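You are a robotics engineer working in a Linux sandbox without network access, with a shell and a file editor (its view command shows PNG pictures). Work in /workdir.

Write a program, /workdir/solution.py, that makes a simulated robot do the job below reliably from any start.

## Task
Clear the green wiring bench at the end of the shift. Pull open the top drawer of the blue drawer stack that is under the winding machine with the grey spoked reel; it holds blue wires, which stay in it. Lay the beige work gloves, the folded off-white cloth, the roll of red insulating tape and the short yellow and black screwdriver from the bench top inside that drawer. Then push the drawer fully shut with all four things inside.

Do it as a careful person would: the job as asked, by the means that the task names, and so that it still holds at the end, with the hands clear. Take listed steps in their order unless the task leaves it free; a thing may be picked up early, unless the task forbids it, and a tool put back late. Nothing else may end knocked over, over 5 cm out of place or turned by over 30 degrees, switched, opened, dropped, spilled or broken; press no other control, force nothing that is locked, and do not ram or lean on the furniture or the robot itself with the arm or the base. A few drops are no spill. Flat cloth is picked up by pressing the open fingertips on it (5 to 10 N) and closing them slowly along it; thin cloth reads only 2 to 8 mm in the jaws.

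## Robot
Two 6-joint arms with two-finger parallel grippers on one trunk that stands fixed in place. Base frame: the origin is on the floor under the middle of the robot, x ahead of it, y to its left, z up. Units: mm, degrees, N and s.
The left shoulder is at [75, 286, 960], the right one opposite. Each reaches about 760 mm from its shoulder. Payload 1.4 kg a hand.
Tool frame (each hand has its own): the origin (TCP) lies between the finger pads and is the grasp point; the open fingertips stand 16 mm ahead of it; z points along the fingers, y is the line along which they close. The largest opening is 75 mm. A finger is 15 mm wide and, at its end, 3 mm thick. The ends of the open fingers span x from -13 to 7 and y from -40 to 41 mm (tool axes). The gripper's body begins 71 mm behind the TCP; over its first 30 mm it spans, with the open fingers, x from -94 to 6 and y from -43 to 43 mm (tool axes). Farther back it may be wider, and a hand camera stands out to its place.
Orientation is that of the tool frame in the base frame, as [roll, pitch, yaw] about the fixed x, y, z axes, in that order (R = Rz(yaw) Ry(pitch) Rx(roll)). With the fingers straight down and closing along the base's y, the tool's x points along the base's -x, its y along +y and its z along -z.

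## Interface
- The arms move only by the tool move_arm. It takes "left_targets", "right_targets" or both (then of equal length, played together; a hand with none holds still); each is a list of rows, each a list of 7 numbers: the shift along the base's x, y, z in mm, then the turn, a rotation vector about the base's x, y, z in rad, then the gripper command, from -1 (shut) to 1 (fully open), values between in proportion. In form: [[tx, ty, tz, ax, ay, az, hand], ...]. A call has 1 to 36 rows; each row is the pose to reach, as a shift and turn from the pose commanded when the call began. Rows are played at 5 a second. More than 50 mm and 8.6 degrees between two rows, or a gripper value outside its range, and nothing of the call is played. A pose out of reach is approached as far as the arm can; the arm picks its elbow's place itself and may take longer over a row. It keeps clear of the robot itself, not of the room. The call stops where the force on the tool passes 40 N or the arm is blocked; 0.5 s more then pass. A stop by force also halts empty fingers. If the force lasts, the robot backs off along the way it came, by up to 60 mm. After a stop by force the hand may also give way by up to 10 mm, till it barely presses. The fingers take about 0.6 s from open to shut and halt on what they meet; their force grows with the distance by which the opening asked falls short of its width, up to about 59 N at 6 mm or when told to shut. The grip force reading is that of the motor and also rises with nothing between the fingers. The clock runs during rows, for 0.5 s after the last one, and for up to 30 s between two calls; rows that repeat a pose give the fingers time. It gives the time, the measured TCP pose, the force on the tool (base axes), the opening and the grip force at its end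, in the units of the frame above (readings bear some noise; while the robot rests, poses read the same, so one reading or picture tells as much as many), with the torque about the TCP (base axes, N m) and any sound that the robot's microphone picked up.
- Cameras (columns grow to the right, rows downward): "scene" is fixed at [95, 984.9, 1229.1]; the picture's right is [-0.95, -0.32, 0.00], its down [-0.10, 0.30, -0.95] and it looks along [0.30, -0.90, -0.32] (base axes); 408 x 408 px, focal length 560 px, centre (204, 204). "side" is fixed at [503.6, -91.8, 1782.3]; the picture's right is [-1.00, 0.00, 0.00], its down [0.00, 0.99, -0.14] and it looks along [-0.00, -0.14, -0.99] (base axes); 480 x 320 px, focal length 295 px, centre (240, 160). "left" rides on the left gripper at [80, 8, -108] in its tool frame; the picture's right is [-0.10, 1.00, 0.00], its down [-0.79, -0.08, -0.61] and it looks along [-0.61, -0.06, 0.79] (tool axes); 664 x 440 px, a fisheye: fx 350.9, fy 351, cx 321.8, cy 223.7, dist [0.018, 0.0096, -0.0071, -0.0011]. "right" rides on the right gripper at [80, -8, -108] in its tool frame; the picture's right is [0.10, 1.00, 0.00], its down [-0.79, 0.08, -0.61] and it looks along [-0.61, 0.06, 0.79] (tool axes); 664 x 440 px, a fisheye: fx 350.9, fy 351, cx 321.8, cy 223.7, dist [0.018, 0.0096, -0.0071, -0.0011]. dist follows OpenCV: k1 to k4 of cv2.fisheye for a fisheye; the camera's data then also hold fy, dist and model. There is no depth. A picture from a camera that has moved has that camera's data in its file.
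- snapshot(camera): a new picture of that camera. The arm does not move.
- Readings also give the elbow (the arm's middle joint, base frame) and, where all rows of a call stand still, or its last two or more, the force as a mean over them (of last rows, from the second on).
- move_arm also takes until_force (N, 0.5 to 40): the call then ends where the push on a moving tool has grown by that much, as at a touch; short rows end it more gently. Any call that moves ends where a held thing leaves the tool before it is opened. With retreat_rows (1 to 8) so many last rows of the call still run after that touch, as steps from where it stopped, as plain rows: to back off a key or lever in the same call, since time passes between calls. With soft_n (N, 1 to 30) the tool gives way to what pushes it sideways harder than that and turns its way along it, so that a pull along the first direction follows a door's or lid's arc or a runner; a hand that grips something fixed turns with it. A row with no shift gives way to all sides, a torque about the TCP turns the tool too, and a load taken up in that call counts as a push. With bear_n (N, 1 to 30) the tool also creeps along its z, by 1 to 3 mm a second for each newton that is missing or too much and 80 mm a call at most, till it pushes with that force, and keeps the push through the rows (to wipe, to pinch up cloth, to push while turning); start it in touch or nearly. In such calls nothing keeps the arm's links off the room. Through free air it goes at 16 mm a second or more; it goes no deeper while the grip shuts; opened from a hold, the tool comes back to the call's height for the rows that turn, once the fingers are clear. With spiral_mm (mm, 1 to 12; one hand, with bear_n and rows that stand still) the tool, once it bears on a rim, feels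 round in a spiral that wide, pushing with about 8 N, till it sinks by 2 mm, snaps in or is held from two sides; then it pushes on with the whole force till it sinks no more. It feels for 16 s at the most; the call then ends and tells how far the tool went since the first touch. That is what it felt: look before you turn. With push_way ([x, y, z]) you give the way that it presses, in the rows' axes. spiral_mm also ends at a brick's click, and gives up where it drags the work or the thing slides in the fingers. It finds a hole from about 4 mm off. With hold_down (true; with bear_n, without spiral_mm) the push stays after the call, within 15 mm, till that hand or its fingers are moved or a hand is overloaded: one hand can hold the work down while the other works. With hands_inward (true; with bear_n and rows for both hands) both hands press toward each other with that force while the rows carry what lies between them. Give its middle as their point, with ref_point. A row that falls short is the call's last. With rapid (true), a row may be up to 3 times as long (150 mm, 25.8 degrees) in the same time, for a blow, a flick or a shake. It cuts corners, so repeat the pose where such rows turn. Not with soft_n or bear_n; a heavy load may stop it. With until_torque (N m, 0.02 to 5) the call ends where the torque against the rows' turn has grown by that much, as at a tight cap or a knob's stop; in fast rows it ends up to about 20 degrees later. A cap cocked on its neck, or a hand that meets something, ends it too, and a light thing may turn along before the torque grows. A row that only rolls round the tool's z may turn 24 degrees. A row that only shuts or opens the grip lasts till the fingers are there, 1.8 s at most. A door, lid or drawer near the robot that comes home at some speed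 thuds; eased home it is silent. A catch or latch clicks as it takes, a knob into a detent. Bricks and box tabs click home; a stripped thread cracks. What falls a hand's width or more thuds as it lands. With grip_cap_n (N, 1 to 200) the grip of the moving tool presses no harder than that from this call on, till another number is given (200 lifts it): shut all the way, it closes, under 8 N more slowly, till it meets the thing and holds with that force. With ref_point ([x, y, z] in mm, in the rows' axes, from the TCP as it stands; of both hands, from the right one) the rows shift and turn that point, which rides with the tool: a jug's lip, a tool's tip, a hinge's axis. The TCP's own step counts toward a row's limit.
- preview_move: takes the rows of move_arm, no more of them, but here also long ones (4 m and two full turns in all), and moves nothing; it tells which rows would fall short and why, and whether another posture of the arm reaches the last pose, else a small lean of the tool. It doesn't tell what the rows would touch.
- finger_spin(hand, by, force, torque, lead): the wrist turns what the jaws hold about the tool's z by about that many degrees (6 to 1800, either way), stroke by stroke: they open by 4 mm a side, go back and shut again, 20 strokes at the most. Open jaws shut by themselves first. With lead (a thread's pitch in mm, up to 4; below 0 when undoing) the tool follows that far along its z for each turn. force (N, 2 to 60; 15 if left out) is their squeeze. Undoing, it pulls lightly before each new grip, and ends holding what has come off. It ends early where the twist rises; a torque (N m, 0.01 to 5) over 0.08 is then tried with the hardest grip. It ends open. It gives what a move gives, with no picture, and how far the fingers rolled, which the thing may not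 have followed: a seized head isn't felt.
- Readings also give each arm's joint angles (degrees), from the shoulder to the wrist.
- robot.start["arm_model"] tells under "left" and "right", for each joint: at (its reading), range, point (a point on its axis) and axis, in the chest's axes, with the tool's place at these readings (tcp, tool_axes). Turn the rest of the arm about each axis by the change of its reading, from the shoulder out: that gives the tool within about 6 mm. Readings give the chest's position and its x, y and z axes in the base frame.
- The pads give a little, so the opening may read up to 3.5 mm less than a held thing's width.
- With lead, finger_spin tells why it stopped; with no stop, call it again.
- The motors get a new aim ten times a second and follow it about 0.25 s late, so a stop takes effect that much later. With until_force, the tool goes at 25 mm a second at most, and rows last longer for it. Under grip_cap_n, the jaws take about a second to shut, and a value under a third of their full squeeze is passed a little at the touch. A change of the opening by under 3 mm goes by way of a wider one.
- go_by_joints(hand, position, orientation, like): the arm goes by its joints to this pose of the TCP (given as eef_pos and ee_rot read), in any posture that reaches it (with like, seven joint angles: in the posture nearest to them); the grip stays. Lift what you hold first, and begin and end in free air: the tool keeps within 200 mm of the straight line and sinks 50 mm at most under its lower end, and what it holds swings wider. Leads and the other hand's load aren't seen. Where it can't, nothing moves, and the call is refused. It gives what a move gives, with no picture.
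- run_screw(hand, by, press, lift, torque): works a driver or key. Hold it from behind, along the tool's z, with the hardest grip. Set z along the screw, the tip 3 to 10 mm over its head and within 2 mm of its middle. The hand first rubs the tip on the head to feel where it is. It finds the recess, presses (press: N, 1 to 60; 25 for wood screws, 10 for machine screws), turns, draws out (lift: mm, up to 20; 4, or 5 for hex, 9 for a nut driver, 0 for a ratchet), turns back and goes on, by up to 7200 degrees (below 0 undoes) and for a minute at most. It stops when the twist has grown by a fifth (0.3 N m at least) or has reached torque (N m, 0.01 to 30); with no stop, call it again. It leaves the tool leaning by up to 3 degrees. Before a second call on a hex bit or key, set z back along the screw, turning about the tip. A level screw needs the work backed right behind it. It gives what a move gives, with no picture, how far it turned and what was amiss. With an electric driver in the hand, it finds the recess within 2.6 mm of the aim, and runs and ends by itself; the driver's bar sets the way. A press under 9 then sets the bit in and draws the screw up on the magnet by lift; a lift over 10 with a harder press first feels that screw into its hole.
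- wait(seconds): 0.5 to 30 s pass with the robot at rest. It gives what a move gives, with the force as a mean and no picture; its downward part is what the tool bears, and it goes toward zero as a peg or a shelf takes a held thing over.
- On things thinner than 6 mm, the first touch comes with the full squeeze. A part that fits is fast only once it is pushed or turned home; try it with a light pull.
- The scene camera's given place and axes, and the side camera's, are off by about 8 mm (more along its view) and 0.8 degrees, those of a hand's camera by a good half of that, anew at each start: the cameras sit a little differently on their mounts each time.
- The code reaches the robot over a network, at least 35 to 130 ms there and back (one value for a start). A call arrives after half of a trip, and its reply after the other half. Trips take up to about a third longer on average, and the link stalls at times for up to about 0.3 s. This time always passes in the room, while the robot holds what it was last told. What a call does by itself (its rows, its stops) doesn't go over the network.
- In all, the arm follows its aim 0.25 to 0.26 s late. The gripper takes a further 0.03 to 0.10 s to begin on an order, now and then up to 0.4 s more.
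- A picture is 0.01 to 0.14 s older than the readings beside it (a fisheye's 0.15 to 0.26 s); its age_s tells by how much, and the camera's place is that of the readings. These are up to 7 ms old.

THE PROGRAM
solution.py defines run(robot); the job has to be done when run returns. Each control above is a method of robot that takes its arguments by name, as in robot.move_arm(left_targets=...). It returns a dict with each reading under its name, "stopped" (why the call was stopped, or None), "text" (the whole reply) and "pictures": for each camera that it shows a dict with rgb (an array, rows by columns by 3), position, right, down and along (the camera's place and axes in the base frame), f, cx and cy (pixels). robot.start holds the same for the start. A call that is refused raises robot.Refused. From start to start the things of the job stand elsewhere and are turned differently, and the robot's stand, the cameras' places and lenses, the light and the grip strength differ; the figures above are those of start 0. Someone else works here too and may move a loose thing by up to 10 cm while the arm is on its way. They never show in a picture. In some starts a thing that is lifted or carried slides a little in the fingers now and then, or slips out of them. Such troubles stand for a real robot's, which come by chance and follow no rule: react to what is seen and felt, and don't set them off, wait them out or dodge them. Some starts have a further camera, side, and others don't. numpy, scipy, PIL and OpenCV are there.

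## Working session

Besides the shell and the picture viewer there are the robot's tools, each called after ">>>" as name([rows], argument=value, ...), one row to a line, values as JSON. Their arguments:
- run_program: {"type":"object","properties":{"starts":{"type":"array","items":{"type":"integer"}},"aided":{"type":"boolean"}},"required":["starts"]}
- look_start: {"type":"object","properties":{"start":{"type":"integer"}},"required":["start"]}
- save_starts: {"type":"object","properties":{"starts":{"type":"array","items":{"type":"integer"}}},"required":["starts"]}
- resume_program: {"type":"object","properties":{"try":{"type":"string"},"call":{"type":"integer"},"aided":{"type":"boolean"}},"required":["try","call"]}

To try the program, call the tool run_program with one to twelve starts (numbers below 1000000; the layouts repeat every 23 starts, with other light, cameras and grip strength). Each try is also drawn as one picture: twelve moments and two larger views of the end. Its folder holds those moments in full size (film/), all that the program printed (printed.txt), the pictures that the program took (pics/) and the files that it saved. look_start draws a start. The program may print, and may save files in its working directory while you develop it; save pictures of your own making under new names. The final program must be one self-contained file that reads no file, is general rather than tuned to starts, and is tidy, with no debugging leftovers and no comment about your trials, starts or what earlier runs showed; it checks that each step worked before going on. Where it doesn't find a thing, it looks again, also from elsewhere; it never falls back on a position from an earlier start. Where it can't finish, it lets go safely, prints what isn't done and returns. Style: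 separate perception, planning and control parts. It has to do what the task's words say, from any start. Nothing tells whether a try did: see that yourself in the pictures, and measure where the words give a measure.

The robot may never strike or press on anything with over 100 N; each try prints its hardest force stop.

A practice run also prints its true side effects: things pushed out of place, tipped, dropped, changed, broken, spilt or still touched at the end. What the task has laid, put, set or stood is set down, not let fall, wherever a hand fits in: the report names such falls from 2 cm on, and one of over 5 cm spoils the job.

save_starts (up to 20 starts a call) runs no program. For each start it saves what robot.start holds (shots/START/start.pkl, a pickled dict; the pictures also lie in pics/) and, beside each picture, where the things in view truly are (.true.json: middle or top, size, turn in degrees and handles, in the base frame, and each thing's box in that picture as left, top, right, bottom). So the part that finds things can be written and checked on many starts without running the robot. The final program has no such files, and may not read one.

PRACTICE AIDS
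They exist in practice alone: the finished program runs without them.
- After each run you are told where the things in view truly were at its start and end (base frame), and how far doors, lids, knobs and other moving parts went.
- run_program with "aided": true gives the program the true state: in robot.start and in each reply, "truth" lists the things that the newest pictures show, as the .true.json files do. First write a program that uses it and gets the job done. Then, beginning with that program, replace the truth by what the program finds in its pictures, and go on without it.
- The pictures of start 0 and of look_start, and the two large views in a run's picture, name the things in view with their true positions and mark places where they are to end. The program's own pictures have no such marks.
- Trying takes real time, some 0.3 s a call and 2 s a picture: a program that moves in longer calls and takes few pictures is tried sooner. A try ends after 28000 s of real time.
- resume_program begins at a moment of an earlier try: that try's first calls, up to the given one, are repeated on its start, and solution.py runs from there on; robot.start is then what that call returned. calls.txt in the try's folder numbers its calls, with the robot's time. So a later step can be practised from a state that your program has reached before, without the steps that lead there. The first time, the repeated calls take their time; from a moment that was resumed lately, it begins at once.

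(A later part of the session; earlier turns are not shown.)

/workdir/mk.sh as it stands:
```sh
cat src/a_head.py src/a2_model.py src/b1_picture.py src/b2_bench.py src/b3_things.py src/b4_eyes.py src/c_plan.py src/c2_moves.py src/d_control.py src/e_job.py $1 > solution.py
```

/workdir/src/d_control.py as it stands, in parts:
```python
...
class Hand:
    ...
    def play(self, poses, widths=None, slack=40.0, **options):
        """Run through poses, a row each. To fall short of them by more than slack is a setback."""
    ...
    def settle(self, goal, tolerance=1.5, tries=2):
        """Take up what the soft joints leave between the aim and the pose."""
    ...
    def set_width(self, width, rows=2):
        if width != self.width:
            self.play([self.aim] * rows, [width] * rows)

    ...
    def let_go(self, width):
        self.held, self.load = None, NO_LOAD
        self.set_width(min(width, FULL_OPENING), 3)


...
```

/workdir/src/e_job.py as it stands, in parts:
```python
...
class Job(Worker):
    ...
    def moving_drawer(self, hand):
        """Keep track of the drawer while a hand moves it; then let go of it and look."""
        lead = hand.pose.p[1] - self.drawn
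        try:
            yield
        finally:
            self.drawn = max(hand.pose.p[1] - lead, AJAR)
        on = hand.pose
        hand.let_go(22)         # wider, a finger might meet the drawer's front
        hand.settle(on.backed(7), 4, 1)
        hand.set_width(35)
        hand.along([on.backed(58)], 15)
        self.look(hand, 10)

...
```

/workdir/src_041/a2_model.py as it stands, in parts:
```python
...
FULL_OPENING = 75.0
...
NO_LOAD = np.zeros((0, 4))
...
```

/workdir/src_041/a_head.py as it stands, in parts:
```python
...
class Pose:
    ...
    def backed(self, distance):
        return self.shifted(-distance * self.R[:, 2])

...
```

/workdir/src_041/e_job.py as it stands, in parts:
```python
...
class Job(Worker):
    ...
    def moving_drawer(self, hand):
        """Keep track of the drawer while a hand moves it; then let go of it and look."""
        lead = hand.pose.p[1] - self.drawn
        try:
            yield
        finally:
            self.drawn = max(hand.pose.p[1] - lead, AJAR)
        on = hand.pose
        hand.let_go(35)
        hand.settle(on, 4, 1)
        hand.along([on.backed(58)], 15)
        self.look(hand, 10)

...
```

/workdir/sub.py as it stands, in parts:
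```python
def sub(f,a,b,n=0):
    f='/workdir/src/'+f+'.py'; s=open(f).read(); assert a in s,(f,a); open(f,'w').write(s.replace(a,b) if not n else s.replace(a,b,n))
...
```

```bash
cd /workdir && grep -l "can't take that pose" runs/*/log.txt | wc -l; ls runs/*/log.txt | wc -l; grep -h "n3 d=\[0. 0. 0.\].*can't take" runs/0[0-4]*/log.txt | cut -c1-120 | head; python - <<'E'
from sub import *
sub('e_job','''        hand.let_go(22)         # wider, a finger might meet the drawer's front
        hand.settle(on.backed(7), 4, 1)
        hand.set_width(35)
''','''        hand.let_go(35)
        hand.settle(on, 4, 1)
''')
sub('d_control','''        self.held, self.load = None, NO_LOAD
        self.set_width(min(width, FULL_OPENING), 3)
''','''        """Open the fingers slowly, since they may meet something."""
        self.held, self.load = None, NO_LOAD
        self.play([self.aim] * 5, list(np.linspace(self.opening, min(width, FULL_OPENING), 6)[1:]))
''')
E
grep -n "set_width\|let_go" src/*.py | grep -v "x_\|y_"; sh mk.sh src/x_dev.py
```

```text
9
72
! #12 30s l n3 d=[0. 0. 0.] p=[ 41.6 370.9 705.8] F=[-1.2 -0.4  0.4] o=35.6 g=0  left hand out of reach, approached as f
! #13 33s l n3 d=[0. 0. 0.] p=[ 38.6 372.9 705.9] F=[-0.6  0.6  0.3] o=35.8 g=0  left hand out of reach, approached as f
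! #14 34s l n3 d=[0. 0. 0.] p=[ 54.4 373.9 700.5] F=[-0.6  0.4  1.2] o=41.7 g=0  left hand out of reach, approached as f
! #15 44s l n3 d=[0. 0. 0.] p=[ 30.4 337.6 696.2] F=[0.4 0.1 1.1] o=34.6 g=0  left hand out of reach, approached as far 
! #14 37s l n3 d=[0. 0. 0.] p=[ -3.1 371.7 703.4] F=[-0.2 -0.2  0.2] o=34.9 g=0  left hand out of reach, approached as f
! #17 39s l n3 d=[0. 0. 0.] p=[ 43.3 344.5 703.7] F=[0.8 0.1 1.8] o=34.9 g=0  left hand out of reach, approached as far 
src/d_control.py:145:    def set_width(self, width, rows=2):
src/d_control.py:159:    def let_go(self, width):
src/e_job.py:81:        hand.let_go(max(hand.opening + 14, 36))
src/e_job.py:122:        hand.set_width(FULL_OPENING)
src/e_job.py:200:        hand.set_width(handle_opening(before) if part == "handle" else FULL_OPENING)
src/e_job.py:221:        hand.let_go(35)
src/e_job.py:305:        hand.set_width(width, 3)
src/e_job.py:388:        hand.set_width(62)
src/e_job.py:441:        hand.let_go(40)
src/e_job.py:470:        hand.let_go(hand.opening + 16)
```

>>> run_program(starts=[255,266], aided=true)

```text
start 255: the program ran to its end; ended at 503 s after 285 calls; force stops 0; side effects: none; picture: runs/051_start255/film.png
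truly, at the start (base frame, mm): blue wire drawer middle [746.0, 190.0, 641.0], slid to 0.0 (shut 0.0, open 400.0); work gloves middle [604.0, -67.0, 813.0], turned 90.0 degrees; wiping cloth middle [830.0, -230.0, 803.0], its own corners [[896.0, -296.0, 801.0], [897.0, -290.0, 803.0], [893.0, -291.0, 804.0], [889.0, -295.0, 806.0]], 27% lying open; insulating tape middle [610.0, 212.0, 809.0], turned -60.0 degrees; stubby screwdriver middle [628.0, -319.0, 816.0], turned 124.0 degrees
truly, at the end (base frame, mm): blue wire drawer middle [746.0, 190.0, 641.0], slid to 0.0 (shut 0.0, open 400.0); work gloves middle [866.0, 243.0, 632.0], turned 86.0 degrees; wiping cloth middle [833.0, 211.0, 656.0], its own corners [[814.0, 210.0, 639.0], [874.0, 177.0, 657.0], [910.0, 209.0, 672.0], [910.0, 202.0, 670.0]], 18% lying open; insulating tape middle [814.0, 52.0, 614.0], turned -104.0 degrees; stubby screwdriver middle [802.0, 77.0, 640.0], turned 149.0 degrees
truly, parts that move: blue wire drawer slides from 0 (shut) to 400 (open) mm: 0 at the start, 0 to 368.1 on the way, 0 at the end; lead coiler zero button slides from 0 (shut) to 4 (open) mm: -0 at the start, -0 to -0 on the way, -0 at the end; gland drawer slides from 0 (shut) to 400 (open) mm: 0 at the start, 0 to 0 on the way, 0 at the end; bearing heater power switch turns from 0 (shut) to 90 (open) degrees: 0 at the start, 0 to 0 on the way, 0 at the end; solder drawer slides from 0 (shut) to 400 (open) mm: 0 at the start, 0 to 0 on the way, 0 at the end; bearing heater start button slides from 0 (shut) to 4 (open) mm: -0 at the start, -0 to -0 on the way, -0 at the end; lead coiler crank turns from 0 (shut) to 360 (open) degrees: 0 at the start, 0 to 0 on the way, 0 at the end; terminal crimper power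 switch turns from 0 (shut) to 90 (open) degrees: 0 at the start, 0 to 0 on the way, 0 at the end
the cloth is out of reach
! #277 486s l n2 d=[-0. -3. -0.] p=[ -1.1  -5.5 700.7] F=[1.1 9.4 6.1] o=10.5 g=32  heard:thud
The bench is cleared and the drawer is shut.
clock 503.0 calls 285

start 266: the program ran to its end; ended at 413 s after 228 calls; force stops 0; side effects: none; picture: runs/051_start266/film.png
truly, at the start (base frame, mm): blue wire drawer middle [732.0, -181.0, 641.0], slid to 0.0 (shut 0.0, open 400.0); work gloves middle [450.0, -263.0, 813.0], turned 45.0 degrees; wiping cloth middle [495.0, -538.0, 803.0], its own corners [[494.0, -631.0, 801.0], [499.0, -627.0, 803.0], [496.0, -625.0, 804.0], [491.0, -625.0, 806.0]], 27% lying open; insulating tape middle [648.0, -111.0, 809.0], turned 105.0 degrees; stubby screwdriver middle [353.0, -480.0, 816.0], turned 98.0 degrees; terminal crimper power switch middle [281.0, -634.0, 1030.0], turned to 0.0 degrees (shut 0.0, open 90.0); lead coiler zero button middle [723.0, -242.0, 870.0], slid to -0.0 (shut 0.0, open 4.0)
truly, at the end (base frame, mm): blue wire drawer middle [732.0, -181.0, 641.0], slid to 0.3 (shut 0.0, open 400.0); work gloves middle [866.0, -229.0, 632.0], turned 37.0 degrees; wiping cloth middle [815.0, -175.0, 637.0], its own corners [[738.0, -155.0, 611.0], [876.0, -191.0, 652.0], [812.0, -231.0, 650.0], [774.0, -162.0, 606.0]], 26% lying open; insulating tape middle [676.0, -314.0, 614.0], turned 61.0 degrees; stubby screwdriver middle [708.0, -342.0, 629.0], turned 134.0 degrees; terminal crimper power switch middle [281.0, -634.0, 1030.0], turned to 0.0 degrees (shut 0.0, open 90.0); terminal crimper crimp button middle [235.0, -687.0, 1035.0], slid to -0.0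 (shut 0.0, open 4.0); terminal crimper ram middle [310.0, -706.0, 925.0], slid to -0.0 (shut 0.0, open 22.0); motor wire middle [-59.0, -788.0, 807.0], turned -135.0 degrees; motor wire middle [-37.0, -808.0, 807.0], turned -132.0 degrees; motor wire middle [-16.0, -828.0, 807.0], turned -137.0 degrees; wire tray middle [-28.0, -820.0, 807.0], turned -135.0 degrees; motor wire middle [5.0, -853.0, 807.0], turned -138.0 degrees
truly, parts that move: blue wire drawer slides from 0 (shut) to 400 (open) mm: 0 at the start, 0 to 374.1 on the way, 0.3 at the end; terminal crimper power switch turns from 0 (shut) to 90 (open) degrees: 0 at the start, 0 to 0 on the way, 0 at the end; lead coiler zero button slides from 0 (shut) to 4 (open) mm: -0 at the start, -0 to -0 on the way, -0 at the end; terminal crimper ram slides from 0 (shut) to 22 (open) mm: -0 at the start, -0 to -0 on the way, -0 at the end; gland drawer slides from 0 (shut) to 400 (open) mm: 0 at the start, 0 to 0 on the way, 0 at the end; bearing heater power switch turns from 0 (shut) to 90 (open) degrees: 0 at the start, 0 to 0 on the way, 0 at the end; solder drawer slides from 0 (shut) to 400 (open) mm: 0 at the start, 0 to 0 on the way, 0 at the end; terminal crimper crimp button slides from 0 (shut) to 4 (open) mm: -0 at the start, -0 to -0 on the way, -0 at the end
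the screwdriver has moved
! #219 398s l n2 d=[ 0.  -3.1  0. ] p=[ 42.9  -1.5 708.4] F=[-3.3 11.   5.8] o=11.3 g=29  heard:thud
The bench is cleared and the drawer is shut.
clock 412.9 calls 228
```

```bash
cd /workdir && tail -16 runs/051_start266/log.txt | sed 's/  */ /g' | cut -c1-150; tail -13 runs/051_start255/log.txt | sed 's/  */ /g' | cut -c1-150;  awk '/== screw/,/-- shut/' runs/051_start255/log.txt | sed 's/  */ /g' | cut -c1-150 | tail -22
```

```text
 #216 395s l n2 d=[ 0. -3.1 0. ] p=[ 42.7 7.5 708.2] F=[-4.6 12.8 5.9] o=11.3 g=29 
 #217 396s l n2 d=[ 0. -3.1 0. ] p=[ 42.7 5. 708.4] F=[-4.4 11.4 7.2] o=11.3 g=29 
 #218 397s l n2 d=[ 0. -3.1 0. ] p=[ 42.7 2.3 708.5] F=[-3.5 10.5 5.5] o=11.3 g=29 
! #219 398s l n2 d=[ 0. -3.1 0. ] p=[ 42.9 -1.5 708.4] F=[-3.3 11. 5.8] o=11.3 g=29 heard:thud
 #220 399s l n2 d=[ 0. -3.1 0. ] p=[ 42.6 -2. 708.4] F=[-4.3 14.5 7.4] o=11.3 g=29 
 #221 400s l n2 d=[ 0. -3.1 0. ] p=[ 42.6 -2.5 708.1] F=[-4.5 14.8 7.4] o=11.3 g=29 
 #222 400s l n2 d=[ 0.1 -3.1 0. ] p=[ 42.4 -2.9 707.1] F=[-5.3 19.1 11.5] o=11.3 g=30 
 press 8.0 [ 26.3 -8.1 698.6] aim [ 35. -22. 699.]
 #223 401s l n1 d=[-0.1 5.1 -0. ] p=[ 42.6 -3.3 707.8] F=[3.2 1.3 3.6] o=11.3 g=30 
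 #224 403s l n5 d=[0. 0. 0.] p=[ 52.3 -9.2 705.8] F=[1. 1. 1.4] o=35.0 g=0 
 #225 404s l n1 d=[-9.7 5.9 2. ] p=[ 42.9 -5.8 707.3] F=[ 1.1 -2.5 -2.4] o=35.3 g=0 
 #226 405s l n4 d=[ 3.9 46.1 36.2] p=[ 45.2 41.5 734.2] F=[ 4. -8. -5.5] o=35.3 g=0 
 look 27 #227 l at [ 38. 40. 722.] fits [404 163] d [ 0.6 0.2 -0. ] [ 8.1 5. -3.8] sum [ 2.4 -0.8 -1.4] [ -7. -1.8 -11.9] drawn -0.2 0.3
 #228 413s l n28 d=[ 19.7 677.1 257.4] p=[ 69.9 716.7 1002.4] F=[ 1.5 -0.6 0.9] o=35.3 g=0 
The bench is cleared and the drawer is shut.
clock 412.9 calls 228
 #276 485s l n2 d=[-0. -3. -0.] p=[ -1.2 -2.8 700.4] F=[2.3 8.5 6.6] o=10.5 g=31 
! #277 486s l n2 d=[-0. -3. -0.] p=[ -1.1 -5.5 700.7] F=[1.1 9.4 6.1] o=10.5 g=32 heard:thud
 #278 487s l n2 d=[-0. -3. -0.] p=[ -0.9 -5.7 700.6] F=[ 3. 12.5 8.6] o=10.5 g=32 
 #279 488s l n2 d=[-0. -3. -0.] p=[ -0.7 -5.9 700.3] F=[ 2.9 18.1 13.4] o=10.5 g=32 
 press 5.9 [ 4.9 -7.3 694. ] aim [ 0. -22. 699.]
 #280 489s l n1 d=[0. 5. 0.] p=[ -1. -5.8 700.8] F=[-0.1 8.7 6.4] o=10.5 g=31 
 #281 491s l n5 d=[0. 0. 0.] p=[ -4.6 -8.2 696.7] F=[-0. 4.5 4.3] o=35.3 g=0 
 #282 492s l n1 d=[3.6 2.4 4.1] p=[ -4.3 -7.9 697.8] F=[0.5 1.7 0.4] o=35.3 g=0 
 #283 493s l n4 d=[-1.6 49.5 30.8] p=[ -3. 35.9 732. ] F=[-0.3 -2. -2.2] o=35.3 g=0 
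 look 37 #284 l at [ -1. 32. 726.] fits [503 177] d [ 0. 0.5 -0.8] [-3.4 -2.2 -0.3] sum [ 2. -0.3 -0.2] [ 1.5 -4.4 -6.3] drawn -0.7 0.0
 #285 503s l n30 d=[335.8 377.7 257.7] p=[330.6 412.6 992.5] F=[ 1.9 -1.8 -0.8] o=35.3 g=0 
The bench is cleared and the drawer is shut.
clock 503.0 calls 285
 #216 369s r n1 d=[ 0.2 0. -7.1] p=[-469.4 -80.1 813.2] F=[-0.5 3.2 3.5] o=75.0 g=0 
 #217 370s r n1 d=[ 0.1 0.1 -7.1] p=[-469.4 -80.1 813. ] F=[0.8 1.2 5.9] o=75.0 g=0 
 press 11.8 [-478.9 -80.4 818.8] aim [-478.6 -80.3 799.3]
 #218 370s r n2 d=[ 0. 0. -6.1] p=[-469.3 -80.1 812.7] F=[0.8 1.5 8.6] o=74.8 g=0 
 #219 379s r n12 d=[0. 0. 0.] p=[-470.5 -94.4 810.9] F=[-0. 2.9 5. ] o=7.8 g=22 
 grip cloth 7.8
 #220 383s r n16 d=[ -0.5 48.9 163.3] p=[-469.8 -32. 944.3] F=[-0.5 -8.6 1.4] o=4.6 g=52 
 plan_spread 2.9 s40 [-56. 75. 656. 15.] [43. 16. 60. 7. 4. 38.]
 #221 390s r n21 d=[462.5 109.1 -72.8] p=[-11.3 75.8 885.7] F=[-1.3 0.5 0.9] o=4.2 g=52 
 look 29 #222 r at [-23. 88. 894.] fits [255 0] d [-0. 0.8 -0.5] [-9.4 14.3 -5.6] sum [-2.6 -1.3 1.2] [-11.3 12.2 7.8] drawn 369.0 368.1
 #223 392s r n2 d=[ 12.3 -12.5 -9.3] p=[ 1. 67.9 868. ] F=[-7.3 6.8 -0.4] o=4.2 g=52 
 #224 395s r n11 d=[ 54.6 2.9 -142.1] p=[ 55.7 69.7 727.2] F=[-4.6 3.4 2.3] o=4.2 g=52 
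 #225 398s r n15 d=[-104.6 0.7 -88.2] p=[-30.8 64.2 659.1] F=[-0.2 0.5 4.2] o=4.4 g=52 
 #226 400s r n5 d=[0. 0. 0.] p=[-29.8 64.3 658.7] F=[-1.2 2.3 3.4] o=39.9 g=0 
 #227 404s r n13 d=[ 35.4 -0.9 176.5] p=[-15.1 71. 798.4] F=[-1.1 0.2 -2.5] o=40.1 g=0 
-- search_drawer cloth #227
 #228 407s r n10 d=[-115.6 103.2 135. ] p=[-125. 173.9 943.4] F=[-0.8 1.2 -1.6] o=40.1 g=0 
 #229 408s r n2 d=[0. 0. 0.] p=[-125. 173.9 943.5] F=[ 1.9 -2.2 -0.6] o=75.0 g=0 
 look 30 #230 r at [-126. 179. 948.] fits [196 22] d [0.4 0.5 0.5] [-1.6 8. -1.3] sum [-2. -2.8 1.8] [-1.4 5.5 4.5] drawn 369.0 368.0
 in drawer cloth 16352 [-37. 168. -40. 124.] (-79 -174 t0) (-78 -204 t0) (-79 -143 t0) (-79 -114 t0) (80 -205 t0) (83 -173 t0) (82 -145 t0) (80 -113 t
 laid cloth [-74. 66. 5. 145.] true [ 21. 65. 656.] top 687.0 open 0.18
-- shut_drawer #230
```

View /workdir/runs/051_start255/film.png

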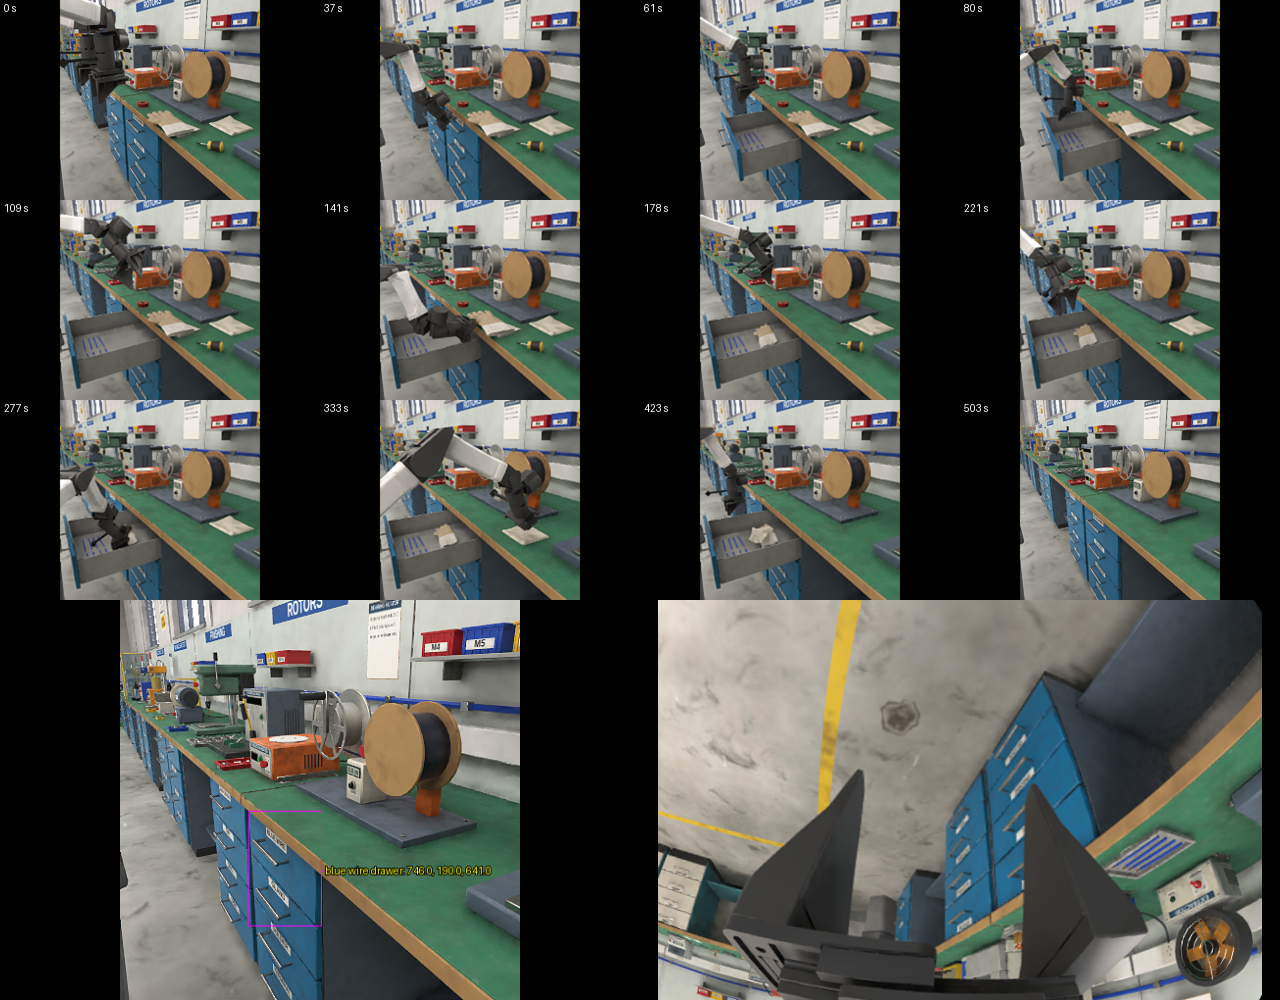

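```bash
cd /workdir && sh mk.sh && awk 'length>120' solution.py | wc -l && wc -l solution.py && python -m pyflakes solution.py 2>&1 | head; python - <<'E'
import ast,re,collections
s=open('solution.py').read(); t=ast.parse(s)
names=set()
for n in ast.walk(t):
    if isinstance(n,(ast.FunctionDef,ast.ClassDef)): names.add(n.name)
for n in t.body:
    if isinstance(n,ast.Assign):
        for x in ast.walk(n.targets[0]):
            if isinstance(x,ast.Name): names.add(x.id)
c=collections.Counter(re.findall(r'\w+',s))
print([n for n in names if c[n]<2]); print(re.findall(r'truth|pickle|open\(|Spy',s))
E
rm -rf src_052; cp -r src src_052; cp solution.py final_052.py.txt
```

```text
0
2010 solution.py
python3.13: No module named pyflakes
['run', '__matmul__']
[]
```

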